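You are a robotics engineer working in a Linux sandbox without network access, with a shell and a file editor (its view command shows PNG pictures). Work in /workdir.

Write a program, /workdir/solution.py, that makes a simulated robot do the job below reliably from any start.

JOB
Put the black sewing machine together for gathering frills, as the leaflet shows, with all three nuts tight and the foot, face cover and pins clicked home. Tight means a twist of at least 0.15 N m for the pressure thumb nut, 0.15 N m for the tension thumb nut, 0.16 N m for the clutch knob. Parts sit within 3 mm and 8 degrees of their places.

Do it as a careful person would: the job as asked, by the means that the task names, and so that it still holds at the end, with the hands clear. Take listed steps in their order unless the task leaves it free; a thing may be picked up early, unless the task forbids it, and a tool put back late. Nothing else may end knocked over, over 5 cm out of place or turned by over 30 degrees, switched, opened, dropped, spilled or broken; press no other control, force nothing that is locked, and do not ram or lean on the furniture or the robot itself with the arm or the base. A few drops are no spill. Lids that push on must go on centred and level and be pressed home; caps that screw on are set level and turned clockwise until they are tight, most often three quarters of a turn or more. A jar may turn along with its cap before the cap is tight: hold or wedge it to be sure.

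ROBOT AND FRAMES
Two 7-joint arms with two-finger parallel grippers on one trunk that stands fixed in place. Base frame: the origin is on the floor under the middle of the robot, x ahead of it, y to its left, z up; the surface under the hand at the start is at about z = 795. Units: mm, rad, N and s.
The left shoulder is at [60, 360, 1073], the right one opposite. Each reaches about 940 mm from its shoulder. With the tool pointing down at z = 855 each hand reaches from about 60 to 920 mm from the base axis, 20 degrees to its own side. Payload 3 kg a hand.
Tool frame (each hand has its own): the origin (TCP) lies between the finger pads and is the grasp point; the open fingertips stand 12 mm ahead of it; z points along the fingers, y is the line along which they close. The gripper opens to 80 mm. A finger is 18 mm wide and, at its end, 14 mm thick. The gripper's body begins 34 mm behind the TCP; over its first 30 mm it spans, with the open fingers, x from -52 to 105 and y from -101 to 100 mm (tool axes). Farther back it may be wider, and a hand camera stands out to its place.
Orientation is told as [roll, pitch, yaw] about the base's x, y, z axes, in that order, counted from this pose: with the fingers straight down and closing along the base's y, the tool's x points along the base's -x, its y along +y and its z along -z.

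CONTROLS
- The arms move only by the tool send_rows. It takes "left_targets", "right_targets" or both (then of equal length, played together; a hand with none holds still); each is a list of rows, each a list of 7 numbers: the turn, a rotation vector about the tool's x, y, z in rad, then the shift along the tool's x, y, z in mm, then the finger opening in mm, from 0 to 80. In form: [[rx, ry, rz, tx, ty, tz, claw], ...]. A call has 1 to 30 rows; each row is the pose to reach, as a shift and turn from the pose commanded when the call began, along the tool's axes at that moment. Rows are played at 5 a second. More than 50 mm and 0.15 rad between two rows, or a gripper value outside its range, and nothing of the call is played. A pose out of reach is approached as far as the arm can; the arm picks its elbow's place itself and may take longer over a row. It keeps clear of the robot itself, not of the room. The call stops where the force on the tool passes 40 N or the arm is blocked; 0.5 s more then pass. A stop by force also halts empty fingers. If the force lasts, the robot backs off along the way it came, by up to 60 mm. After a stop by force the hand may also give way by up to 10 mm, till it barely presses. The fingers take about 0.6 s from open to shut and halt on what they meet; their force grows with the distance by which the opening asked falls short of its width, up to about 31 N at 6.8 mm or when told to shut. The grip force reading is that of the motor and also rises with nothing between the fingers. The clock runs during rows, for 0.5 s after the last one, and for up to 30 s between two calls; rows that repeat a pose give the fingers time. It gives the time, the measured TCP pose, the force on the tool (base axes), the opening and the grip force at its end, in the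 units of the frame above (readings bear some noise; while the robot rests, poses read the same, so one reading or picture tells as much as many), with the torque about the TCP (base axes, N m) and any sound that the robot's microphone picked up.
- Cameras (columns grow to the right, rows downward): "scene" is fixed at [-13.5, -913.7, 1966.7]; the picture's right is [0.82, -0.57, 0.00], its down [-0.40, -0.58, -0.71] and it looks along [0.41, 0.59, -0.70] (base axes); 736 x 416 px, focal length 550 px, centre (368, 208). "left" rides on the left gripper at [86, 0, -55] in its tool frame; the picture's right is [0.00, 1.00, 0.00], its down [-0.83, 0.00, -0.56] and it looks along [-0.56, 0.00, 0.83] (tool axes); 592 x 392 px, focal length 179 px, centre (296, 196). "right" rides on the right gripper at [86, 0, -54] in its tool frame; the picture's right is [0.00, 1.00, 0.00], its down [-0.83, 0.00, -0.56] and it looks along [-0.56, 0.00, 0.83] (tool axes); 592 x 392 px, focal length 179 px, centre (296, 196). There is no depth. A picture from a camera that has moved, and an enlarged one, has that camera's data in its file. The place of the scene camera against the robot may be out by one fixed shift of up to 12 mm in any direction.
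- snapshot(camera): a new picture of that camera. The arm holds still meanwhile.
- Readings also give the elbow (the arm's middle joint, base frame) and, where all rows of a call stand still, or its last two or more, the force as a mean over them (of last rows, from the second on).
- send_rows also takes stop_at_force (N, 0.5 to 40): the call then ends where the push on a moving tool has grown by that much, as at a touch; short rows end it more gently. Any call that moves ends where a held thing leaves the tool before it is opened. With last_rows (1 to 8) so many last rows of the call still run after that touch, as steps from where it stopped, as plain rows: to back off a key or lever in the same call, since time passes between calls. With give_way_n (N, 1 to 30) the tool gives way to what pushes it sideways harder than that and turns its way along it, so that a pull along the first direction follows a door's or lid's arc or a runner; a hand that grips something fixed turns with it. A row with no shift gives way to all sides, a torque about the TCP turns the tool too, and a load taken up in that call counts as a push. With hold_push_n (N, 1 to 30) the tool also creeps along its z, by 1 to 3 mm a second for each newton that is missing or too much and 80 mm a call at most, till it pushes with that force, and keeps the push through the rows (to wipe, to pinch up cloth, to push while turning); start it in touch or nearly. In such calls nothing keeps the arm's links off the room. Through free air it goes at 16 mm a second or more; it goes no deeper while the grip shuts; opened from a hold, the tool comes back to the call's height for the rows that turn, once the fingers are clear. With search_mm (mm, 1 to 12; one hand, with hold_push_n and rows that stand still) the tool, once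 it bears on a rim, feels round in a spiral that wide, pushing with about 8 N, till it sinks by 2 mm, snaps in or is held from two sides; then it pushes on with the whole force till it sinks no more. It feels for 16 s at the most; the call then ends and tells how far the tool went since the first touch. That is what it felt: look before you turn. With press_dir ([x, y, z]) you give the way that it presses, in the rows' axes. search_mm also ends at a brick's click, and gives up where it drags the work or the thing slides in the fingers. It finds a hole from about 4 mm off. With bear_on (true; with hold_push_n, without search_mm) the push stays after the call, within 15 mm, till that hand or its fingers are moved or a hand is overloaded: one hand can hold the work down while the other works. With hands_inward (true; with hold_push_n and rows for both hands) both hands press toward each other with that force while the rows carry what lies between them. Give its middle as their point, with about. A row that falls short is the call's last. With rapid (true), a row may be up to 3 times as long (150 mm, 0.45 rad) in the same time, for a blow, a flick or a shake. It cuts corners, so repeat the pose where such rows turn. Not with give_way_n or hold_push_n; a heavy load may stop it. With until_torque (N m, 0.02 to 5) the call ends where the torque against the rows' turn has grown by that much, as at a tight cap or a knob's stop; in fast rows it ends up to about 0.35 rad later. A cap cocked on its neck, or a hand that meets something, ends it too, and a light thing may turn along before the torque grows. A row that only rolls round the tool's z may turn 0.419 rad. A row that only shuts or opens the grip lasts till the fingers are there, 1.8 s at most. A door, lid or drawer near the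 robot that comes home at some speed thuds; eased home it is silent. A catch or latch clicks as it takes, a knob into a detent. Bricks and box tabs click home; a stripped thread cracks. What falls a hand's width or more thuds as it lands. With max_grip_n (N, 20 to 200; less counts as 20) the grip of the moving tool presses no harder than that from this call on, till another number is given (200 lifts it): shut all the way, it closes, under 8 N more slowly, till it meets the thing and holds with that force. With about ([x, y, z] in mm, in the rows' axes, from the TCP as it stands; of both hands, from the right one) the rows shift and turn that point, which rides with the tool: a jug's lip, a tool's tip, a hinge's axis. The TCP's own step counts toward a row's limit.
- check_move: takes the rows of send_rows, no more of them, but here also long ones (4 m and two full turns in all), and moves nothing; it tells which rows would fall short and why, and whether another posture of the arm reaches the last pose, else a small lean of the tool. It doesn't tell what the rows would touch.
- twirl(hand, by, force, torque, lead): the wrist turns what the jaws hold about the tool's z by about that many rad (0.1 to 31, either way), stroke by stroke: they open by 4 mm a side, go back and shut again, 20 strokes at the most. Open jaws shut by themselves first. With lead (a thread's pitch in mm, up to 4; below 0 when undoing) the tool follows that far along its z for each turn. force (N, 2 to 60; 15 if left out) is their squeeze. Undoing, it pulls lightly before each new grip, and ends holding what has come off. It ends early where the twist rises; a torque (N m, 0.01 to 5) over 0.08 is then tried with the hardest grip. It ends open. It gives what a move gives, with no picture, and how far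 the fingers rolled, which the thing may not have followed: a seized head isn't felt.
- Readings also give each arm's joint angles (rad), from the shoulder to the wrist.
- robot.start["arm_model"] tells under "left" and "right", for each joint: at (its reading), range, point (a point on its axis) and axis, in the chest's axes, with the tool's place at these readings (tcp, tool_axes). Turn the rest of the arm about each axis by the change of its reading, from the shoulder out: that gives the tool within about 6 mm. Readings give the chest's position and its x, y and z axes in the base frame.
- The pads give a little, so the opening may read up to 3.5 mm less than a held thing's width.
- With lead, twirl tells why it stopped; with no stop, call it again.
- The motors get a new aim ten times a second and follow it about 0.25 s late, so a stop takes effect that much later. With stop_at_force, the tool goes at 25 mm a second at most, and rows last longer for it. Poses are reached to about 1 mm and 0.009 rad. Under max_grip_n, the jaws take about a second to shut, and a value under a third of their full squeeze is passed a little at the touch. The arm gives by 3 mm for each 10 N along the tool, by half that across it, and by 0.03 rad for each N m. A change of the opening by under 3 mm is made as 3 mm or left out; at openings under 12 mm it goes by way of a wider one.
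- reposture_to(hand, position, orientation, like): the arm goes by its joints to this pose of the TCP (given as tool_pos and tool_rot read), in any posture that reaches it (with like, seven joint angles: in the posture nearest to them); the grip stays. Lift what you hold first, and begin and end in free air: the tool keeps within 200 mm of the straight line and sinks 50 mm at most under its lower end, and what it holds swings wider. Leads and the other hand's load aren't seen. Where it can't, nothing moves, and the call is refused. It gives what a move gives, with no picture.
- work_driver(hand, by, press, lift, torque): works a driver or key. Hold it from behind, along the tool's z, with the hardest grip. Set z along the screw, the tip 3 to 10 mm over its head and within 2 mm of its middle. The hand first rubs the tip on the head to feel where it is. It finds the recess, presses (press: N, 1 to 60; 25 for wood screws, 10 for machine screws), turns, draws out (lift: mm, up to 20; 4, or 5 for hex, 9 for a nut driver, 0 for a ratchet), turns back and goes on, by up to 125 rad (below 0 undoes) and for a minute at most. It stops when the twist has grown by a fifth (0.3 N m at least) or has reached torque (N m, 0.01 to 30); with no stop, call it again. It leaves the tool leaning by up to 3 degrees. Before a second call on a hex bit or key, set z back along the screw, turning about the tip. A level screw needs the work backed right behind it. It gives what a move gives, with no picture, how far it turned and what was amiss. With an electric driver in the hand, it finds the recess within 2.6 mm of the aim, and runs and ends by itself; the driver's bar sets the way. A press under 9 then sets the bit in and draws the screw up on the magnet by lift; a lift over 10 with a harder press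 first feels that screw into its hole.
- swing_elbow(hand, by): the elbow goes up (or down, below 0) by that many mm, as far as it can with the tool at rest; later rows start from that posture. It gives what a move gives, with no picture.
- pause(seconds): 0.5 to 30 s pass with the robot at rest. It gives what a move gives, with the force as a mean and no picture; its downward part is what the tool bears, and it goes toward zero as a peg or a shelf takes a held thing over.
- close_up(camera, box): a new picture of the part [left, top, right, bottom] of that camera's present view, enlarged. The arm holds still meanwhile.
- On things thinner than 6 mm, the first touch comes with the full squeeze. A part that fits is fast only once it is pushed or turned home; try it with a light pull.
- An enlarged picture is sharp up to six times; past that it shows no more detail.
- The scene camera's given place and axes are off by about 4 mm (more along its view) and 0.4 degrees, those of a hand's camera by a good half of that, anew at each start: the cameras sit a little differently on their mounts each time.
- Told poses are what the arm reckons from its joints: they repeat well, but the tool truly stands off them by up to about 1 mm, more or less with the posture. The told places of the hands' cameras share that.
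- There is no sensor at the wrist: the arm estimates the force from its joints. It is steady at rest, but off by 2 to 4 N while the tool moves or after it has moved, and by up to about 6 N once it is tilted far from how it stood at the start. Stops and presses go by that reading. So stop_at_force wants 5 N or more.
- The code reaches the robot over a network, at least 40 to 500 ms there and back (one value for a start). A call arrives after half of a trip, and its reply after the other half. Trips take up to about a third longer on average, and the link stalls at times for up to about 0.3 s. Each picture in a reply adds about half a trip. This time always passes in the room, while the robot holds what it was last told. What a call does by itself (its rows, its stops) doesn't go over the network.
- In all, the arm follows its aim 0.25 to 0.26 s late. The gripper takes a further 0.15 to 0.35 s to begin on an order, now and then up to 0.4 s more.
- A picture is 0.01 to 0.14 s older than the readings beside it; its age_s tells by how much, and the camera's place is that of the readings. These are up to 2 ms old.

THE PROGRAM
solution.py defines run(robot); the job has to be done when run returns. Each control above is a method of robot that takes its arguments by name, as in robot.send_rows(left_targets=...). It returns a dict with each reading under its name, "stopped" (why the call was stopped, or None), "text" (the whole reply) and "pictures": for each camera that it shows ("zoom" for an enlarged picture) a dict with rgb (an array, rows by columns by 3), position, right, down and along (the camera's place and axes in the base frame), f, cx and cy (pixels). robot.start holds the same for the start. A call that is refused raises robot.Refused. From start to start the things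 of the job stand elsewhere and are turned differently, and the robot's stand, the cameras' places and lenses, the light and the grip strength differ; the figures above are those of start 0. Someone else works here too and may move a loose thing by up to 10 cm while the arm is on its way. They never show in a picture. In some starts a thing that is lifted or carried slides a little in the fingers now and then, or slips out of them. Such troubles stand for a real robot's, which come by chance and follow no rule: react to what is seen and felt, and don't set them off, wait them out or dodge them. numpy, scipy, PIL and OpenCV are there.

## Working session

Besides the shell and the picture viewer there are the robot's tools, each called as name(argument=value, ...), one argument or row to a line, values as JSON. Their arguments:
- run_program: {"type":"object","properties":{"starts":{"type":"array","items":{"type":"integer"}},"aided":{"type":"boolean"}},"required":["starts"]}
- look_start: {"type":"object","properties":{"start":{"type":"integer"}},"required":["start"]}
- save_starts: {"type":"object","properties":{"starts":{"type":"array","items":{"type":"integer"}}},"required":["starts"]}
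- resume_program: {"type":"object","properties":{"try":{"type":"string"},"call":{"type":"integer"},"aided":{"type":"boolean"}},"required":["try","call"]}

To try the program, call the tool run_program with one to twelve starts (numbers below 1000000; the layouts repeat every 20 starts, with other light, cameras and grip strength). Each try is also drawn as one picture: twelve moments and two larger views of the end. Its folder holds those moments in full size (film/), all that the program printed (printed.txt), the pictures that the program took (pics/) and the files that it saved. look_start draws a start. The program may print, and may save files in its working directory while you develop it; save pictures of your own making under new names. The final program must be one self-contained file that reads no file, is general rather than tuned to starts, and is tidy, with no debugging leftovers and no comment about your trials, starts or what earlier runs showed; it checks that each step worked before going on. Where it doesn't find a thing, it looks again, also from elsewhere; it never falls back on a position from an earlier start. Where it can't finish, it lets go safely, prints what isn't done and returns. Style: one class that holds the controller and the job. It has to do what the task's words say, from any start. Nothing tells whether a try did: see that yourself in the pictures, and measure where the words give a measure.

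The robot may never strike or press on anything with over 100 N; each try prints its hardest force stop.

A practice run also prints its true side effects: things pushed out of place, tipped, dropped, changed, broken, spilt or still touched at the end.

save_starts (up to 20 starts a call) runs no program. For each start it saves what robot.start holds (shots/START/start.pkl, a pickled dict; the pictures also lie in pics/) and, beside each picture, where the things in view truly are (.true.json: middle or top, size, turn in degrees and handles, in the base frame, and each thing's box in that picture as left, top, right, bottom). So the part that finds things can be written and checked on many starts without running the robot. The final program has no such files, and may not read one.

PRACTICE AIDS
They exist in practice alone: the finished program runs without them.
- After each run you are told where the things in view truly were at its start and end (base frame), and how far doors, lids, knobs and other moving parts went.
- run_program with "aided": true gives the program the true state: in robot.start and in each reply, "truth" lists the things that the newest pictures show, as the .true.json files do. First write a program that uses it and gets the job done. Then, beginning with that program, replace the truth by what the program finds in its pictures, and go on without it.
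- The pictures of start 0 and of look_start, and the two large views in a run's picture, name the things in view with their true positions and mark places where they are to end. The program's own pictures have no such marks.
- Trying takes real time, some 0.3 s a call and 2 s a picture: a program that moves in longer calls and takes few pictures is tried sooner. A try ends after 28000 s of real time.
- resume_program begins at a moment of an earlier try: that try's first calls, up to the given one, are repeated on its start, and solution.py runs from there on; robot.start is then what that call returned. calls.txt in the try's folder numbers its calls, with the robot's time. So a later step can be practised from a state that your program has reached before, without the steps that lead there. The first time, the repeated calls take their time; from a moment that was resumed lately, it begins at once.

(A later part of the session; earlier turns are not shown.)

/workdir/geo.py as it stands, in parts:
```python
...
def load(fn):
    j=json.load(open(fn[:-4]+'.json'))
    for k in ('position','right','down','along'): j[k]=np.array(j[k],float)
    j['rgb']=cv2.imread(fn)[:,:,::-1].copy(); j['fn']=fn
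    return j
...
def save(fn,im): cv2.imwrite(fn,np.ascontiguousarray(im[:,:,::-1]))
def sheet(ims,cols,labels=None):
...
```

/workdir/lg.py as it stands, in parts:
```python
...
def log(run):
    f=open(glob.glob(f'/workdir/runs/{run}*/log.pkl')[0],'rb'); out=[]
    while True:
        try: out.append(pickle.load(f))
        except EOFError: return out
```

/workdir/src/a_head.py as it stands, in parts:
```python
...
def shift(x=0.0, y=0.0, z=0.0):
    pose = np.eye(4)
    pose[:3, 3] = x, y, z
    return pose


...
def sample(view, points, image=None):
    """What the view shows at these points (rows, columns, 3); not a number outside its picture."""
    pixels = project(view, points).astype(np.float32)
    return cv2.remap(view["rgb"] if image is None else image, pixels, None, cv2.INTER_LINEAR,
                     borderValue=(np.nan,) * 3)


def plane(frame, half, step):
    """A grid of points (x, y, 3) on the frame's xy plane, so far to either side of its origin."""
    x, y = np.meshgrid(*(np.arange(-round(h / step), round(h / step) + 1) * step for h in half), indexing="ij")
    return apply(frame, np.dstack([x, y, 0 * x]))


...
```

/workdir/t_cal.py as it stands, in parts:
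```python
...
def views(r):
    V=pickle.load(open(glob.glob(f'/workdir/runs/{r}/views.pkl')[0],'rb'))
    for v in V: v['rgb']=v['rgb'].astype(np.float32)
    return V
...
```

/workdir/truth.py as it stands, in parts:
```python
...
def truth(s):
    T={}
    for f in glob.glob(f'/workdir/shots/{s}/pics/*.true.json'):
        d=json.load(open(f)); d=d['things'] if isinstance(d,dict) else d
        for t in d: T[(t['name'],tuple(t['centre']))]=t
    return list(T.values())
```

```bash
cd /workdir; cat mech.py harness.py collect.py t_cal.py t_kin.py geo.py lg.py fake.py last.sh pics.py
```

```text
from job import *
from harness import *
T0=dict(case=(321,368,740,0),bobbin=(806,244,740,0),plate=(397,456,740,64),foot=(351,225,740,-128),face=(443,362,740,-9),
  disc1=(601,426,756,0),disc2=(572,473,756,0),short=(575,-246,740,0),tnut=(340,-86,740,0),long=(678,174,740,0),pnut=(564,-192,740,0),
  wheel=(459,-256,740,0),washer=(630,379,756,0),knob=(422,-389,740,0),felt1=(652,458,756,0),felt2=(623,504,756,0),reel1=(633,-201,740,0),reel2=(783,-57,740,0),
  pin1=(672,420,757,0),pin2=(691,391,757,0))
SZ=dict(case=(15.3,15.3,11),bobbin=(10,10,12),plate=(33.5,31.5,14),foot=(16,16,32),face=(61,22,23),disc1=(13,13,4),disc2=(13,13,4),short=(8,8,12),tnut=(13,13,13),long=(6.5,6.5,19),
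  pnut=(12,12,16),wheel=(65,65,27),washer=(15.5,15.5,4),knob=(22,22,17),felt1=(14,14,4),felt2=(14,14,4),reel1=(15.5,15.5,42),reel2=(15.5,15.5,42),pin1=(5,5,60),pin2=(5,5,60))
PARK=np.array([0,-0.9,0,2.2,0,1.8,0])
SEEN=set()
class Mech(SewingMachineJob):
    def setup(s):
        s.machine=shift(539.65,70.3,800.3); s.fixed+=[box(*b,s.machine) for b in MACHINE+ROOM]
        s.fixed.append(box((0,6),(-213,213),(0,305),shift(705,-348,740)@turn(Z,-3)@turn(Y,29)))
        s.fixed.append(box((-95,95),(-60,60),(0,8),shift(630,440,740)@turn(Z,-58)))
        for n,(x,y,z,a) in T0.items(): s.put(n,shift(x,y,z)@turn(Z,a))
    def put(s,n,pose):
        a,b,h=SZ[n]; s.things[n]=dict(pose=pose,boxes=[box((-a,a),(-b,b),(0,h),pose)])
    def grasp(s,tip,tilt=0): return shift(0,0,tip)@turn(Y,-tilt)@DOWN@shift(0,0,-12)
    def park(s,h): s.travel(h,PARK)
    def zoom(s,h,X,size):
        c=s.tool(h)@CAM; d=apply(inv(c),X); u,v=296+179.4*d[0]/d[2],196+179.4*d[1]/d[2]
        hh=min(196,max(32.7,179.4*size/2/d[2])); w=hh*592/392
        u=np.clip(u,w,592-w); v=np.clip(v,hh,392-hh)
        print('   pic',s.robot.n+1)
        r=s.robot.close_up(camera=h,box=[float(u-w),float(v-hh),float(u+w),float(v+hh)])
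        tr=r.get('truth',[]); tr=tr['things'] if isinstance(tr,dict) else tr
        for t in tr:
            p=apply(inv(s.machine),t['centre'])
            key=(t['name'],tuple(t['centre']),t['tilt'],t['yaw'])
            if key in SEEN: continue
            SEEN.add(key)
            if abs(p[0])<130 and abs(p[1])<300 and p[2]>-30: print('      TRUTH',t['name'],p.round(1),t['size'],t['yaw'],t['tilt'],np.array(t['foot_top_z'])-800.3)
        return r['pictures']['zoom']
    def move(s,h,pose,*a,**k):
        ok=super().move(h,pose,*a,**k); e=untwist(inv(pose)@s.tool(h)); return ok
    def inhand(s,h,size=60,z=10): s.zoom(h,apply(s.tool(h),(0,0,z)),size)
    def pick(s,h,n,G,width,angles=range(0,360,30),up=80,force=None):
        P=s.things[n]['pose']
        ways=[[shift(z=up)@P@turn(Z,a)@G,P@turn(Z,a)@G] for a in angles]
        claw=min(80,width+14)
        c,way,q=s.choose(h,ways,claw,skip=[n],need=-3); print('PICK',n,c,q)
        s.grip(h,claw); s.travel(h,q); s.move(h,shift(z=12)@way[1]); s.move(h,way[1],step=4,stop_at_force=8)
        s.grip(h,0,**({'max_grip_n':force} if force else {})); s.held=inv(way[1])@P
        a,b,hh=SZ[n]; r=min(a,b); 
        s.load[h]=np.array([[*apply(s.held,(x,0,hh/2)),max(r,hh/2)] for x in (-(a-r),0,a-r)]); del s.things[n]
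        s.move(h,shift(z=10)@way[1],step=5); s.move(h,way[0])
    def bring(s,h,seat,G,angles,back):
        S=s.machine@seat
        ways=[[S@shift(z=back)@turn(Z,a)@G,S@turn(Z,a)@G] for a in angles]
        l=s.load[h]; s.load[h]=np.zeros((0,4))
        c,way,q=s.choose(h,ways,need=-100); s.load[h]=l; print('BRING',c,q)
        s.travel(h,q); s.axis=S[:3,2]; s.home=way[1]; s.away=way[0]
    def push(s,h,f=20,n=10,**o): s.still(h,n,hold_push_n=f,press_dir=[float(x) for x in -s.tool(h)[:3,:3].T@s.axis],**o)
    def at(s,d): return shift(*(s.axis*d))@s.home
    def down(s,h,d,step=1.5,force=10): 
        ok=s.move(h,s.at(d),step=step,stop_at_force=force); print('   depth',s.depth(h)); return ok
    def depth(s,h): return round(float((s.tool(h)[:3,3]-s.home[:3,3])@s.axis),2)
    def release(s,h,by=5):
        s.grip(h,min(80,s.now[h+'_opening']+by)); s.load[h]=np.zeros((0,4))
        s.move(h,shift(*(s.axis*10))@s.tool(h),step=5); s.move(h,s.away)
    def still(s,h,n=3,**o): 
        s.call('send_rows',**{h+'_targets':[[0,0,0,0,0,0,s.claw[h]]]*n},**o); print('   depth',s.depth(h))
CAM=shift(86,0,-55); CAM[:3,:3]=np.array([[0,1,0],[-.827,0,-.562],[-.562,0,.827]]).T
FRONT=turn(Y,-90); LEFT=turn(X,-90)@turn(Z,90); RIGHT=turn(X,90)@turn(Z,90)
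"""Practice harness: logs calls, keeps checkpoints."""
import pickle, json, os, time, numpy as np
np.set_printoptions(precision=2,suppress=True,linewidth=190)
class Proxy:
    def __init__(s,robot,n=0,verbose=True):
        s._r=robot; s.n=n; s.start=robot.start; s.Refused=robot.Refused; s.job=None; s.verbose=verbose
    def __getattr__(s,name):
        f=getattr(s._r,name)
        def g(**kw):
            try: r=f(**kw)
            except s.Refused as e:
                print('   REFUSED',name,e); raise
            s.n+=1
            if 'left_tool_pos' in r: pickle.dump((s.n,name,kw,{k:v for k,v in r.items() if k not in('pictures','truth','arm_model')}),open('log.pkl','ab'))
            if s.verbose and 'left_tool_pos' in r and name not in('snapshot','close_up') and (s.verbose>1 or r['stopped'] or 'heard' in r or 'out of reach' in r['text'] or name!='reposture_to' and (len(kw)>1 or 'mean force' in r['text'])):
                hs=[kw['hand']] if 'hand' in kw else [h for h in('left','right') if h+'_targets' in kw]
                for h in hs:
                    p=np.array(r[h+'_tool_pos'])
                    if s.job is not None and s.job.machine is not None: p=np.linalg.inv(s.job.machine)[:3]@np.r_[p,1]
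                    o={k:(np.round(v,2).tolist() if k!='hand' else v) for k,v in kw.items() if k not in('left_targets','right_targets','hand','position','orientation','like')}
                    dq=f" dq={np.abs(np.array(kw['like'])-r[h+'_joint angles']).max():.2f}" if 'like' in kw else ''
                    print(f"  #{s.n} {r['time']} {name[:6]} {h[0]} p={p.round(1).tolist()} F={r[h+'_ft_force']} M={np.linalg.norm(r[h+'_moment']):.2f} o={r[h+'_opening']}/{r[h+'_gripper_force']}{dq}",'STOP' if r['stopped'] else '',*o.values(), ('q='+str(np.round(r[h+'_joint angles'],2).tolist())) if s.verbose>1 else '')
                for l in r['text'].split('\n'):
                    if l and 'changed by as much' not in l and not l.startswith(('time','left_','right_','chest','left joints','right joints','stops so far','hardest press')): print('      >>',l.replace('the commanded pose now lies on the row\'s line, as far along as the tool got','').replace('the force on the tool changed by as much as was asked','force'))
            return r
        return g
def checkpoint(J,tag):
    d={k:v for k,v in J.__dict__.items() if k not in('robot',)}
    d['now']={k:v for k,v in d['now'].items() if k!='pictures'}
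    pickle.dump((J.robot.n,d),open(f'state_{tag}.pkl','wb')); print(f'== CHECKPOINT {tag} call {J.robot.n}')
def begin(cls,robot,verbose=True):
    if robot.start.get('time',1)<0.01:
        P=Proxy(robot,0,verbose); J=cls(P); J.resumed=None
    else:
        import glob
        best=None
        for f in sorted(glob.glob('/workdir/runs/*/state_*.pkl'))[::-1]:
            try: n_,d_=pickle.load(open(f,'rb'))
            except Exception: continue
            dt=robot.start['time']-d_['now']['time']
            dq=max(np.abs(np.array(robot.start[h+'_joint angles'])-d_['now'][h+'_joint angles']).max() for h in('left','right'))
            e=dq*100+abs(dt)
            if best is None or e<best[0]-1e-9: best=(e,f,n_,d_)
            if e<0.1: break
        _,fn,n,d=best; print('resumed',fn,best[0])
        J=cls.__new__(cls); J.__dict__.update(d); P=J.robot=Proxy(robot,n,verbose); J.resumed=fn.split('state_')[1][:-4]
        if 'left_tool_pos' in robot.start: J.now=robot.start
    P.job=J
    return J
from job import *
from harness import *
from truth import truth
M=pickle.load(open('/workdir/M.pkl','rb')); M[9]=(440,-29,0)
PARK=np.array([0,-0.9,0,2.2,0,1.8,0])
CAL={'left':[((-71,60,0),(-30,0,240),(0,)),((-71,60,0),(-50,30,230),(90,-90)),((0,130,0),(0,70,270),(0,90,180,270)),((-71,60,0),(-170,0,150),range(0,360,45)),((-71,100,0),(-50,170,150),range(0,360,45)),((-71,60,0),(-130,0,270),(180,135,225))],
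 'right':[((-71,30,0),(-30,0,240),(0,)),((-71,30,0),(-90,-30,270),(90,-90)),((0,0,0),(-10,0,370),(0,90,180,270)),((-71,30,0),(-170,0,150),range(0,360,45)),((-71,0,0),(-90,-160,150),range(0,360,45)),((-71,30,0),(-130,0,270),(180,135,225))]}
SURVEY=[('left',-110,400),('left',170,390),('left',190,90),('left',-140,90),('right',-140,-160),('right',170,-200),('right',-60,-450)]
def collect(robot,k,near=False):
    J=begin(SewingMachineJob,robot,0); s=k%20; V=[]
    def keep(tag,v,**o): v=dict(v,tag=tag,**o); v['rgb']=v['rgb'].astype(np.uint8); V.append(v); pickle.dump(V,open('views.pkl','wb'))
    J.fixed.append(box((200,1500),(-1500,1500),(0,1045)))
    for h in HANDS: J.travel(h,PARK)
    print('face',J.face('right',(540,90,800),[(-90,-60,520)]))
    keep('coarse',J.shoot('right',(540,90,800),520))
    J.fixed.pop()
    J.machine=Mm=shift(M[s][0],M[s][1],800.3); J.fixed+=[box(*b,J.machine) for b in MACHINE+ROOM]
    J.fixed.append(box((60,460),(-690,-150),(TABLE,210),Mm))
    T=[t for t in truth(s)]
    for h in ('right','left'):
        for p,o,r in CAL[h]:
            t=time.time(); ok=J.face(h,apply(Mm,p),[o],r); print(int(ok),end=' ')
            if ok: keep('cal',J.shoot(h,apply(Mm,p),190))
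        for hh,x,y in SURVEY:
            if hh!=h: continue
            p=apply(Mm,(x,y,TABLE)); toward=unit(np.r_[J.arms[h]['point'][0][:2]-p[:2],0])
            ok=J.face(h,p,[Z*430+toward*d for d in (0,50,100,150)]); print(int(ok),end=' ')
            if not ok: continue
            keep('wide',J.shoot(h,p,440),at=(x,y))
            for t in T:
                c=apply(inv(Mm),t['centre']); near_=min(SURVEY,key=lambda a:np.hypot(a[1]-c[0],a[2]-c[1]))
                if near_==(hh,x,y) and t['name'] not in('spool felt','tension disc'): keep('part',J.shoot(h,t['centre'],170),name=t['name'],truth=t)
        J.travel(h,PARK)
from job import *
import pickle,glob,time
from geo import save,sheet,gam
from fake import Fake
np.set_printoptions(precision=2,suppress=True,linewidth=170)
def views(r):
    V=pickle.load(open(glob.glob(f'/workdir/runs/{r}/views.pkl')[0],'rb'))
    for v in V: v['rgb']=v['rgb'].astype(np.float32)
    return V
def calibrated(f,verbose=False):
    k=int(f.split('start')[-1]); V=views(f.split('/')[-1]); J=SewingMachineJob(Fake(k)); t=time.time()
    sc,J.machine=J.match_bed([v for v in V if v['tag']=='coarse']); m0=J.machine
    S=[(v,J.find_diamonds(v)) for v in V if v['tag']=='cal']
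    fit=J.adjust([s for s in S if len(s[1])>2])
    for v in V: v['pose']=v['told']@J.mount[v['hand']]
    if verbose:
        print(k,round(sc,2),untwist(m0)[2:],untwist(J.machine)[2:]*[1000,1,1,1],[len(s[1]) for s in S],round(time.time()-t,1))
        print('    ',fit.x[4:]*np.tile([1000]*3+[1]*3,2),np.sqrt(np.diag(np.linalg.inv(fit.jac.T@fit.jac)))[[1,2,3,7,8,9,13,14,15]])
        print('    ',np.array([np.linalg.norm((project(v,apply(J.machine,d[:,:3]))-d[:,3:]).mean(0))*np.linalg.norm(v['pose'][:3,3]-apply(J.machine,d[:,:3].mean(0)))/v['f'] for v,d in S if len(d)]))
    return J,V
if __name__=='__main__':
  for f in sorted(glob.glob('runs/017*')): calibrated(f,True)
from t_cal import *
from lg import log
def addq(J,V,f):
    L=log(f.split('/')[-1])
    for v in V:
        h=v['hand']; tool=v['told']@inv(J.lens[h])
        r=min(L,key=lambda a:np.linalg.norm(np.array(a[3][h+'_tool_pos'])-tool[:3,3]))[3]; v['q']=np.array(r[h+'_joint angles'])
def fitk(J,S,sj,sp=0,sg=0):
    g=J.machine; W=[]
    for v,d in S:
        a=J.arms[v['hand']]; l=J.links(v['hand'],v['q'])[0]
        ax=(l[:7,:3,:3]@a['axis'][...,None])[...,0]; pt=(l[:7,:3,:3]@a['point'][...,None])[...,0]+l[:7,:3,3]
        W.append(np.c_[ax,np.cross(pt,ax)])
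    def res(x,show=False):
        m=g@twist([0,0,*x[:4]]); out=[x[4:16]/np.tile(np.repeat([0.004,2.0],3),2),x[16:]/sj]; e=[]
        for (v,d),w in zip(S,W):
            i=v['hand']=='right'; c=dict(v,pose=twist(x[16+7*i:23+7*i]@w)@v['told']@twist(x[4+6*i:10+6*i]))
            p=apply(m,d[:,:3]); r=(project(c,p)-d[:,3:])*apply(inv(c['pose']),p)[:,2:]/v['f']; out.append(r.ravel()/0.1/np.sqrt(len(d)/3)); e.append(np.sqrt((r**2).sum(1).mean()))
        return (np.array(e),m) if show else np.concatenate(out)
    fit=least_squares(res,np.zeros(30),loss='soft_l1',x_scale='jac'); e,m=res(fit.x,True)
    return e,untwist(m)[2:]*[1000,1,1,1],fit.x
if __name__=='__main__':
  for f in sorted(glob.glob('runs/017*'))[:5]:
    J,V=calibrated(f); addq(J,V,f)
    S=[(v,d) for v in V if v['tag'] in('cal','wide') for d in [J.find_diamonds(v)] if len(d)>4]
    for sj in (1e-7,1e-3):
        e,m,x=fitk(J,S,sj); print(f[-3:],e,m)
    print('     ',x[16:]*1000)
import json, glob, numpy as np, cv2, pickle
def load(fn):
    j=json.load(open(fn[:-4]+'.json'))
    for k in ('position','right','down','along'): j[k]=np.array(j[k],float)
    j['rgb']=cv2.imread(fn)[:,:,::-1].copy(); j['fn']=fn
    return j
def proj(p,X):
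    X=np.asarray(X,float)-p['position']
    z=X@p['along']
    return np.stack([p['cx']+p['f']*(X@p['right'])/z, p['cy']+p['f']*(X@p['down'])/z],-1)
def ray(p,uv):
    uv=np.asarray(uv,float)
    d=p['along']+((uv[...,:1]-p['cx'])*p['right']+(uv[...,1:]-p['cy'])*p['down'])/p['f']
    return d/np.linalg.norm(d,axis=-1,keepdims=True)
def hit(p,uv,z,n=(0,0,1)):
    n=np.array(n,float); d=ray(p,uv)
    return p['position']+d*((z-p['position']@n)/(d@n))[...,None]
def tri(obs):
    A=np.zeros((3,3)); b=np.zeros(3)
    for p,uv in obs:
        d=ray(p,uv); M=np.eye(3)-np.outer(d,d); A+=M; b+=M@p['position']
    X=np.linalg.solve(A,b)
    return X,[float(np.linalg.norm(np.cross(ray(p,uv),X-p['position']))) for p,uv in obs]
def rect(p,O,ex,ey,W,H,s):
    """plane picture: pixel (i,j) = O+ex*(i-W/2)/s+ey*(j-H/2)/s"""
    i,j=np.meshgrid((np.arange(W)-W/2)/s,(np.arange(H)-H/2)/s)
    X=np.array(O,float)+i[...,None]*np.array(ex,float)+j[...,None]*np.array(ey,float)
    uv=proj(p,X).astype(np.float32)-0.5
    return cv2.remap(p['rgb'],uv[...,0],uv[...,1],cv2.INTER_CUBIC)
def save(fn,im): cv2.imwrite(fn,np.ascontiguousarray(im[:,:,::-1]))
def sheet(ims,cols,labels=None):
    h=max(i.shape[0] for i in ims); w=max(i.shape[1] for i in ims)
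    rows=(len(ims)+cols-1)//cols
    o=np.zeros((rows*h,cols*w,3),np.uint8)
    for k,im in enumerate(ims):
        y,x=k//cols*h,k%cols*w
        if im.ndim==2: im=np.dstack([im]*3)
        o[y:y+im.shape[0],x:x+im.shape[1]]=im
        if labels is not None: cv2.putText(o,str(labels[k]),(x+4,y+16),0,0.55,(255,255,0),1,cv2.LINE_AA)
    return o
def gam(im,g=0.6): return (255*(im/255.)**g).astype(np.uint8)
def grid(p,O,ax,span,s,step=10,g=0.7):
    """ax: two of 'x','y','z' with sign, e.g. ('-y','-z')"""
    E={'x':np.array([1.,0,0]),'y':np.array([0,1.,0]),'z':np.array([0,0,1.])}
    v=[(-1 if a[0]=='-' else 1)*E[a[-1]] for a in ax]; W,H=int(span[0]*s),int(span[1]*s)
    im=gam(rect(p,O,v[0],v[1],W,H,s),g).copy(); O=np.array(O,float)
    for k in (0,1):
        c=O@abs(v[k]); sg=v[k].sum()
        for t in range(int((c-span[k]/2)//step*step),int(c+span[k]/2)+1,step):
            u=int(round((W,H)[k]/2+(t-c)*sg*s))
            if not 0<=u<(W,H)[k]: continue
            if k==0: cv2.putText(im,str(t),(u-10,10),0,0.33,(255,255,0)); im[12:22,max(u,0):u+1]=(255,255,0); im[22::6,max(u,0):u+1]=(0,255,255)
            else: cv2.putText(im,str(t),(0,u-2),0,0.33,(255,255,0)); im[max(u,0):u+1,:26]=(255,255,0); im[max(u,0):u+1,26::6]=(0,255,255)
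    return im
import pickle,glob
def log(run):
    f=open(glob.glob(f'/workdir/runs/{run}*/log.pkl')[0],'rb'); out=[]
    while True:
        try: out.append(pickle.load(f))
        except EOFError: return out
"""A kinematic stand-in for the robot, to try the planner offline."""
from job import *
import pickle,copy
class Fake:
    class Refused(Exception): pass
    def __init__(s,k):
        s.start=pickle.load(open(f'/workdir/shots/{k%20}/start.pkl','rb')); s.now=dict(s.start); s.J=SewingMachineJob(s); s.calls=0
    def set(s,h,q,dt):
        P=s.J.links(h,q)[0,7]@s.J.arms[h]['tool']; s.calls+=1
        s.now=dict(s.now); s.now.update({h+'_joint angles':list(q),h+'_tool_pos':list(P[:3,3]),h+'_tool_rot':roll_pitch_yaw(P@DOWN),'time':round(s.now['time']+dt,1),'stopped':None}); s.J.now=s.now; return s.now
    def reposture_to(s,hand,position,orientation,like): return s.set(hand,np.array(like),1+np.abs(np.array(like)-s.J.joints(hand)).max()*1.3)
    def send_rows(s,**k):
        h='left' if 'left_targets' in k else 'right'; P=s.J.tool(h); q=s.J.joints(h)
        for r in k[h+'_targets']: q=s.J.solve(h,P@twist(r[:6]),q,4)[0][0]
        s.now=dict(s.now); s.now[h+'_opening']=r[6]
        return s.set(h,q,0.8+0.2*len(k[h+'_targets']))
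    def close_up(s,camera,box):
        p=dict(s.start['pictures'][camera]); C=s.J.tool(camera)@s.J.lens[camera]
        p.update(position=C[:3,3],right=C[:3,0],down=C[:3,1],along=C[:3,2]); return dict(pictures=dict(zoom=p))
d=$(ls -d /workdir/runs/* | tail -1); echo $d; cat $d/printed.txt; date
import sys,glob
from geo import *
d=sys.argv[1] if len(sys.argv)>1 and not sys.argv[1].isdigit() and sys.argv[1]!='-' else sorted(glob.glob('/workdir/runs/*'))[-1]
if not d.startswith('/'): d=glob.glob('/workdir/runs/'+d+'*')[0]
ks=[int(a) for a in sys.argv[1:] if a.isdigit()]
fs=[f for f in sorted(glob.glob(d+'/pics/*.png')) if not f.split('/')[-1].startswith('000')]
print([f.split('/')[-1][:-4] for f in fs])
if ks: fs=[f for f in fs if int(f.split('/')[-1].split('_')[0]) in ks]
fs=fs[-12:]
save('/workdir/v/a.png',sheet([gam(load(f)['rgb'],0.75) for f in fs],3,[f.split('/')[-1][:-4] for f in fs]))
```

View /workdir/start0/pics/000_scene.png

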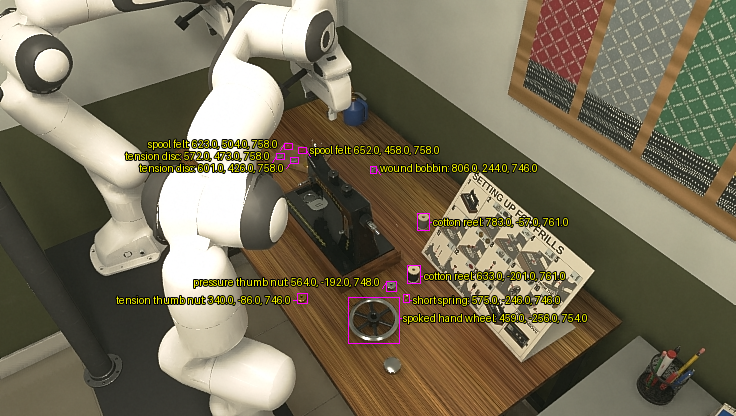

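```bash
cd /workdir; cat > v1.py <<'E'
from t_cal import *
import sys
V=views(sys.argv[1])
ims=[v['rgb'].astype(np.uint8) for v in V if v['tag'] in('wide','coarse')]
save('v/a.png',sheet(ims,3))
print([(v['tag'],v.get('name')) for v in V if v['tag']=='part'])
print(V[-1].get('truth'))
E
ls runs | tail -12; python3 v1.py 017_start100; cat truth.py
```

```text
016_start0
016_start20
016_start40
016_start60
017_start100
017_start101
017_start102
017_start103
017_start107
017_start108
017_start109
017_start111
[('part', 'tension thumb nut'), ('part', 'cotton reel'), ('part', 'cotton reel'), ('part', 'pressure thumb nut'), ('part', 'short spring'), ('part', 'spoked hand wheel'), ('part', 'bobbin case'), ('part', 'bobbin cover plate'), ('part', 'face cover'), ('part', 'clutch washer'), ('part', 'wound bobbin'), ('part', 'gathering foot')]
{'name': 'gathering foot', 'centre': [351.0, 225.0, 756.0], 'size': [18.0, 32.0, 32.0], 'yaw': -128.0, 'tilt': 90, 'foot_top_z': [740.0, 772.0], 'box': [179, 60, 196, 78]}
import json,glob,numpy as np,pickle
def truth(s):
    T={}
    for f in glob.glob(f'/workdir/shots/{s}/pics/*.true.json'):
        d=json.load(open(f)); d=d['things'] if isinstance(d,dict) else d
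        for t in d: T[(t['name'],tuple(t['centre']))]=t
    return list(T.values())
```

View /workdir/v/a.png

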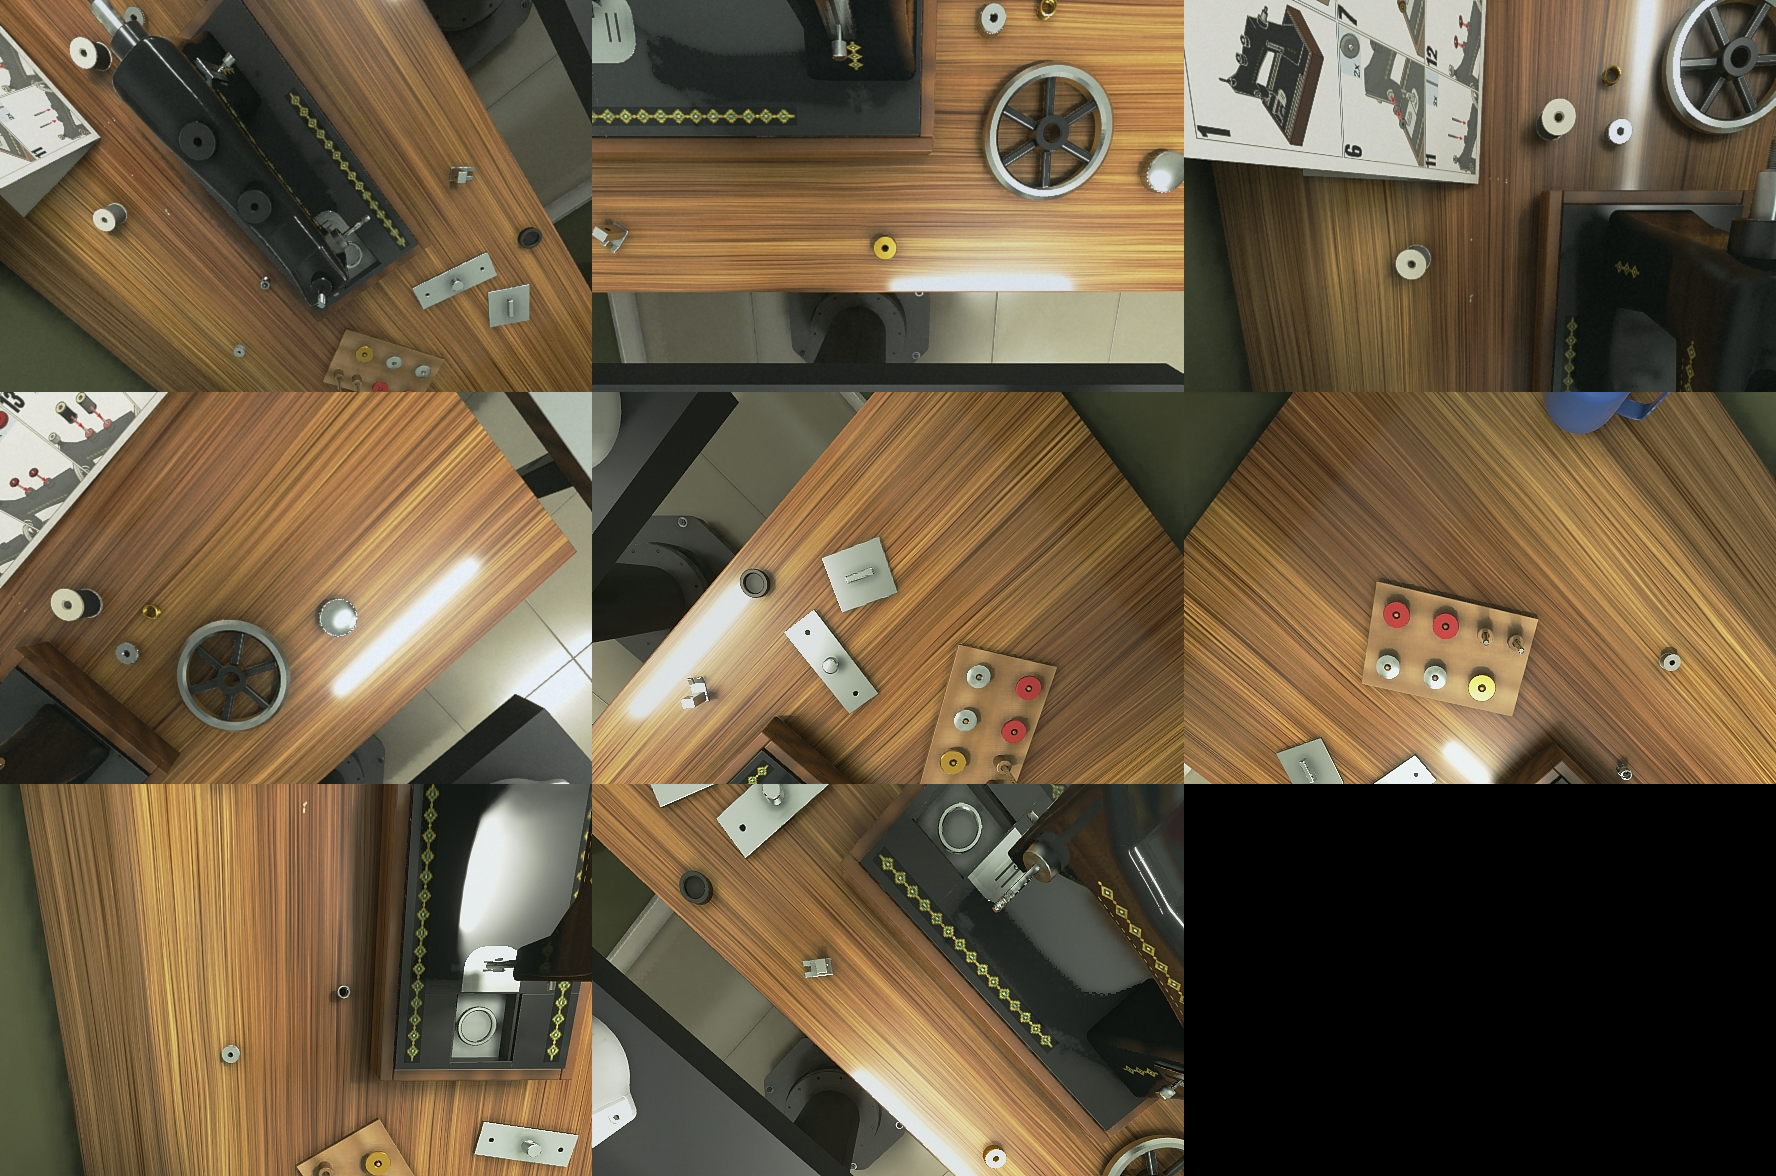

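```bash
cd /workdir; cat > v2.py <<'E'
from t_cal import *
ims=[];lab=[]
rows={}
for f in sorted(glob.glob('runs/017*')):
    if f.endswith('108'): continue
    V=views(f.split('/')[-1])
    for v in V:
        if v['tag']!='part': continue
        t=v['truth']; c=np.array([*t['centre'][:2],t['foot_top_z'][1]])
        if t['name'] in('spoked hand wheel','face cover','bobbin cover plate'): continue
        im=np.nan_to_num(sample(v,plane(shift(*c),(28,28),0.4)))
        rows.setdefault(t['name'],[]).append(im.astype(np.uint8))
print({k:len(v) for k,v in rows.items()})
out=[]
for k,v in rows.items():
    v=v[:10]; out+=v+[np.zeros_like(v[0])]*(10-len(v))
save('v/a.png',sheet(out,10))
E
python3 v2.py
```

```text
{'tension thumb nut': 1, 'cotton reel': 14, 'pressure thumb nut': 7, 'short spring': 7, 'bobbin case': 7, 'clutch washer': 7, 'wound bobbin': 7, 'gathering foot': 7, 'long spring': 6}
```

View /workdir/v/a.png

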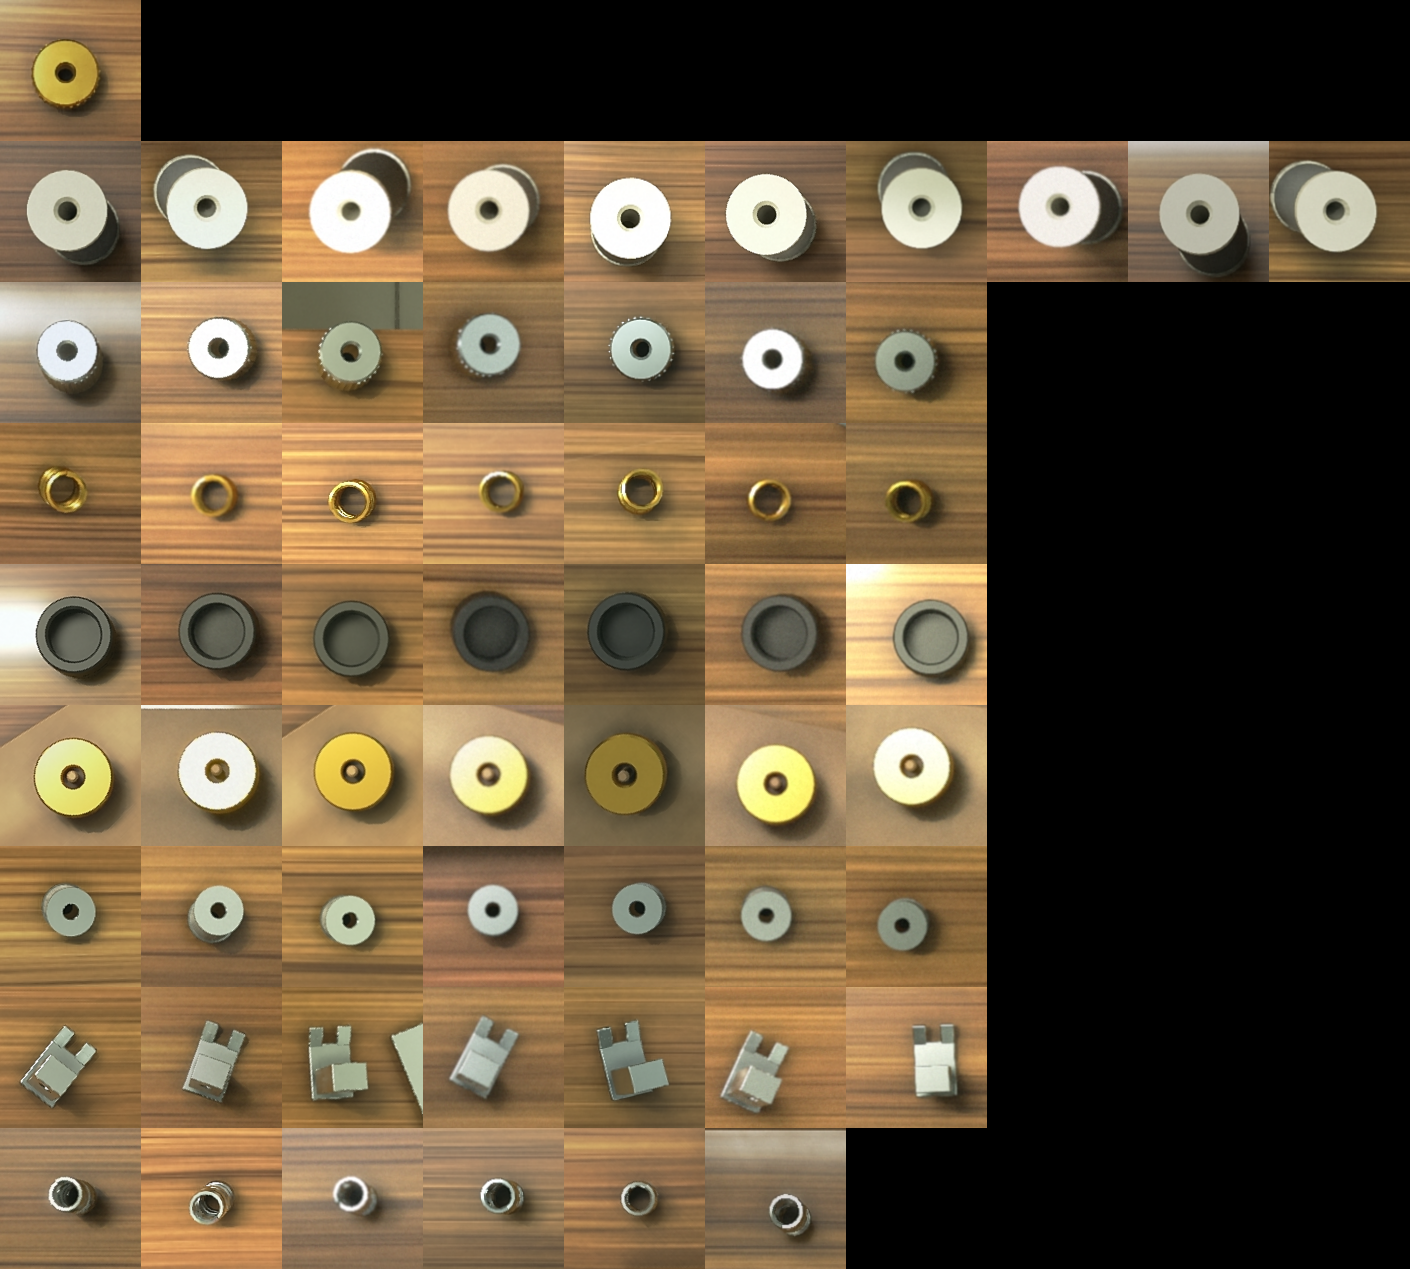

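```bash
cd /workdir; python3 - <<'E'
from lg import log
import glob
seen=set()
for d in sorted(glob.glob('runs/01[3-6]*')):
    try: L=log(d.split('/')[-1])
    except Exception as e: continue
    for n,name,kw,r in L:
        if name=='twirl' or (r['stopped'] and r['stopped'][:30] not in seen) or 'heard' in r:
            seen.add((r['stopped'] or '')[:30])
            print(d[5:],n,name,{k:v for k,v in kw.items() if 'targets' not in k},'|',r['stopped'],'|',[l for l in r['text'].split('\n') if not l.startswith(('left_','right_','chest','left joints','right joints'))],[k for k in r if not k.startswith(('left_','right_','chest'))])
E
ls runs/016_start0; cat runs/016_start0/*.txt | tail -30 | cut -c1-400
```

```text
016_start0 33 send_rows {'stop_at_force': 10} | stopped in row 19 (right hand): the force on the tool changed by as much as was asked; the commanded pose now lies on the row's line, as far along as the tool got | ['time: 59.3', "stopped in row 19 (right hand): the force on the tool changed by as much as was asked; the commanded pose now lies on the row's line, as far along as the tool got"] ['stopped', 'text', 'time', "right joints allow a turn about the tool's z of", 'stopped in row 19 (right hand)']
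016_start20 23 send_rows {'stop_at_force': 10} | stopped in row 17 (left hand): the force on the tool changed by as much as was asked; the commanded pose now lies on the row's line, as far along as the tool got | ['time: 34.7', "stopped in row 17 (left hand): the force on the tool changed by as much as was asked; the commanded pose now lies on the row's line, as far along as the tool got"] ['stopped', 'text', 'time', "left joints allow a turn about the tool's z of", 'stopped in row 17 (left hand)']
016_start20 69 send_rows {} | stopped in row 3 (right hand): the held thing left the tool; the commanded pose is now the measured one | ['time: 108.9', 'stopped in row 3 (right hand): the held thing left the tool; the commanded pose is now the measured one'] ['stopped', 'text', 'time', "right joints allow a turn about the tool's z of", 'stopped in row 3 (right hand)']
016_start20 83 send_rows {'stop_at_force': 10} | stopped in row 6 (right hand): the force on the tool changed by as much as was asked; the commanded pose now lies on the row's line, as far along as the tool got | ['time: 126.1', "stopped in row 6 (right hand): the force on the tool changed by as much as was asked; the commanded pose now lies on the row's line, as far along as the tool got"] ['stopped', 'text', 'time', "right joints allow a turn about the tool's z of", 'stopped in row 6 (right hand)']
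016_start20 108 twirl {'hand': 'right', 'by': 18.8, 'force': 15, 'torque': 0.25, 'lead': 1.0} | None | ['time: 228.6', 'fingers rolled: 18.5', 'strokes: 7'] ['stopped', 'text', 'time', 'fingers rolled', 'strokes']
016_start20 110 twirl {'hand': 'right', 'by': 18.8, 'force': 15, 'torque': 0.25, 'lead': 1.0} | None | ['time: 291.6', 'fingers rolled: 15.533', 'strokes: 6'] ['stopped', 'text', 'time', 'fingers rolled', 'strokes']
016_start40 5 reposture_to {'hand': 'left', 'position': [678.0, 174.0, 820.0], 'orientation': [-1.4399654847343873e-16, 4.605075725139414e-18, -1.1134432197209146e-16], 'like': [-0.5374805898745095, 0.9791128216796952, 0.9613875404666028, 1.766609395726186, -0.9819063475132649, 0.9588277603717625, 0.8469232753121186]} | stopped (left hand): the force on the tool passed its limit at 40 N (the readings are from after the stop); the commanded pose is now the measured one | ['time: 10.9', 'the left forearm leant on something, up to 24 N', 'stops so far: 1, the hardest at 40 N', 'stopped (left hand): the force on the tool passed its limit at 40 N (the readings are from after the stop); the commanded pose is now the measured one'] ['stopped', 'text', 'time', 'the left forearm leant on something, up to 24 N', 'stops so far', 'stopped (left hand)']
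016_start60 7 send_rows {'stop_at_force': 8} | stopped in row 4 (right hand): the force on the tool changed by as much as was asked; the commanded pose now lies on the row's line, as far along as the tool got | ['time: 15.8', "stopped in row 4 (right hand): the force on the tool changed by as much as was asked; the commanded pose now lies on the row's line, as far along as the tool got"] ['stopped', 'text', 'time', "right joints allow a turn about the tool's z of", 'stopped in row 4 (right hand)']
016_start60 22 send_rows {'stop_at_force': 10} | stopped in row 28 (right hand): the force on the tool changed by as much as was asked; the commanded pose now lies on the row's line, as far along as the tool got | ['time: 39.1', "stopped in row 28 (right hand): the force on the tool changed by as much as was asked; the commanded pose now lies on the row's line, as far along as the tool got"] ['stopped', 'text', 'time', "right joints allow a turn about the tool's z of", 'stopped in row 28 (right hand)']
016_start60 44 send_rows {'stop_at_force': 10} | stopped in row 18 (right hand): the force on the tool changed by as much as was asked; the commanded pose now lies on the row's line, as far along as the tool got | ['time: 72.6', "stopped in row 18 (right hand): the force on the tool changed by as much as was asked; the commanded pose now lies on the row's line, as far along as the tool got"] ['stopped', 'text', 'time', "right joints allow a turn about the tool's z of", 'stopped in row 18 (right hand)']
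016_start60 46 twirl {'hand': 'right', 'by': 18.8, 'force': 15, 'torque': 0.25, 'lead': 1.0} | None | ['time: 142.8', 'fingers rolled: 18.797', 'strokes: 7'] ['stopped', 'text', 'time', 'fingers rolled', 'strokes']
016_start60 48 twirl {'hand': 'right', 'by': 18.8, 'force': 15, 'torque': 0.25, 'lead': 1.0} | None | ['time: 210.5', 'fingers rolled: 16.93', 'strokes: 6'] ['stopped', 'text', 'time', 'fingers rolled', 'strokes']
calls.txt
film
film.png
log.pkl
pics
printed.txt
solution.py
  #21 41.4 send_r r p=[-88.0, 174.4, 22.6] F=[-1.6, -3.0, 2.3] M=0.32 o=12.9/30.8  
   pic 25
      TRUTH gathering foot [-27.6  77.7  15.7] [18.0, 32.0, 32.0] -90.0 90 [-0.3 31.7]
  #26 48.6 send_r r p=[-21.6, 77.1, 22.3] F=[-0.8, -3.0, 1.9] M=0.26 o=12.9/30.9  10 
   depth 0.15
   pic 27
      TRUTH gathering foot [-17.6  76.7  15.7] [18.0, 32.0, 32.0] -90.0 90 [-0.3 31.7]
  #28 50.4 send_r r p=[-21.8, 77.3, 22.4] F=[-1.0, -2.9, 2.4] M=0.24 o=22.0/0.0  
  #30 53.3 send_r r p=[-46.0, 77.1, 23.7] F=[-1.9, -3.4, 1.7] M=0.32 o=80.2/0.1  
   pic 31
      TRUTH gathering foot [-17.6  76.7  15.7] [18.0, 32.0, 32.0] -91.0 90 [-0.3 31.7]
  #33 59.3 send_r r p=[-29.1, 125.4, 22.8] F=[-3.2, -3.8, 2.9] M=0.03 o=80.2/0.0 STOP 10 
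   depth 11.15
   pic 34
      TRUTH gathering foot [-16.6  76.7  15.7] [18.0, 32.0, 32.0] -91.0 90 [-0.3 31.7]
  #35 63.5 send_r r p=[-27.4, 126.5, 22.8] F=[-25.3, -7.0, 2.5] M=1.15 o=80.2/0.1  26 [-0.62, 0.0, 0.79] 
   depth 9.45
   pic 37
      TRUTH gathering foot [-16.6  76.7  15.7] [18.0, 32.0, 32.0] -90.0 90 [-0.3 31.7]
  #44 82.5 send_r l p=[-35.9, 369.7, 399.1] F=[-0.4, -0.4, -1.1] M=0.49 o=25.5/0.1  
  #58 119.2 send_r l p=[-74.8, 0.5, 399.7] F=[-0.8, -1.1, -1.3] M=0.46 o=25.5/0.1  
   REFUSED reposture_to it found no way there; nothing moved
  #71 156.1 send_r l p=[51.1, 0.0, 399.3] F=[0.1, 0.0, -0.3] M=0.15 o=25.5/0.1  
  #78 172.7 send_r l p=[-133.2, 98.2, 399.7] F=[-0.6, 1.5, 1.1] M=0.16 o=25.5/0.0  
  #85 190.0 send_r l p=[-136.5, 71.4, 399.7] F=[-0.8, 0.0, -1.1] M=0.17 o=25.5/0.1  
  #96 215.6 send_r r p=[68.0, -400.0, 399.8] F=[0.0, -0.2, -0.5] M=0.12 o=80.2/0.0  
  #104 234.3 send_r r p=[-95.8, -274.1, 399.9] F=[0.6, -1.1, -0.8] M=0.21 o=80.2/0.1  
  #110 247.2 send_r r p=[18.9, -379.1, 399.6] F=[-0.7, -0.7, -2.8] M=0.30 o=80.2/0.0  
  #118 266.4 send_r r p=[-114.8, -506.0, 399.5] F=[-0.2, 0.0, 0.5] M=0.27 o=80.2/0.1  
  #124 283.6 send_r r p=[98.1, -453.5, 399.7] F=[-0.7, -0.4, -0.4] M=0.20 o=80.2/0.0  
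```

```bash
cd /workdir; python3 - <<'E'
from truth import truth
import pickle,numpy as np,collections
M=pickle.load(open('M.pkl','rb'))
c=collections.defaultdict(list)
for s in range(20):
    for t in truth(s): c[t['name']].append((s,t))
for k,v in c.items():
    print(k,len(v),v[0][1]['size'],v[0][1]['foot_top_z'],'yaws',sorted({int(t['yaw']) for s,t in v})[::2], {kk for s,t in v for kk in t}-{'name','centre','size','yaw','tilt','foot_top_z','box'})
E
```

```text
bobbin case 20 [31.0, 31.0, 11.0] [740.0, 751.0] yaws [-168, -133, -100, -88, -63, 38, 59, 106, 128, 137] set()
wound bobbin 20 [19.0, 20.0, 12.0] [740.0, 751.0] yaws [-177, -155, -99, -82, 5, 82, 90, 116, 135, 159] set()
bobbin cover plate 20 [67.0, 63.0, 14.0] [740.0, 754.0] yaws [-169, -109, -101, -93, -67, -36, 95, 99, 156] set()
tension disc 40 [26.0, 26.0, 4.0] [756.0, 760.0] yaws [-118, -108, -102, -96, -90, -83, -75, -71, -68, -57] set()
short spring 20 [16.0, 16.0, 12.0] [740.0, 752.0] yaws [-163, -147, -116, -66, -13, 43, 64, 99, 151, 169] set()
spoked hand wheel 20 [130.0, 130.0, 27.0] [740.0, 767.0] yaws [-177, -163, -131, -99, -61, -24, -8, 80, 129, 145] set()
clutch washer 20 [31.0, 31.0, 4.0] [756.0, 760.0] yaws [-118, -108, -102, -96, -90, -83, -75, -71, -68, -57] set()
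spool felt 40 [28.0, 29.0, 4.0] [756.0, 760.0] yaws [-118, -108, -102, -96, -90, -83, -75, -71, -68, -57] set()
cotton reel 40 [30.0, 32.0, 42.0] [740.0, 782.0] yaws [-180, -170, -154, -91, -58, -52, -34, -28, -1, 17, 30, 34, 65, 85, 96, 115, 128, 146, 154, 170] set()
gathering foot 20 [18.0, 32.0, 32.0] [740.0, 772.0] yaws [-128, -118, -114, -111, -103, -88, -86, -81, -75, -57] set()
face cover 20 [122.0, 44.0, 23.0] [740.0, 763.0] yaws [-173, -142, -93, -78, -9, -6, 9, 42, 84, 124] set()
pressure thumb nut 20 [24.0, 24.0, 16.0] [740.0, 756.0] yaws [-176, -143, -114, -31, 26, 76, 100, 115, 129, 163] set()
tension thumb nut 3 [26.0, 26.0, 13.0] [740.0, 753.0] yaws [-176, -11] set()
long spring 17 [13.0, 13.0, 19.0] [740.0, 759.0] yaws [-152, -116, -61, -47, -14, 46, 138, 155] set()
```

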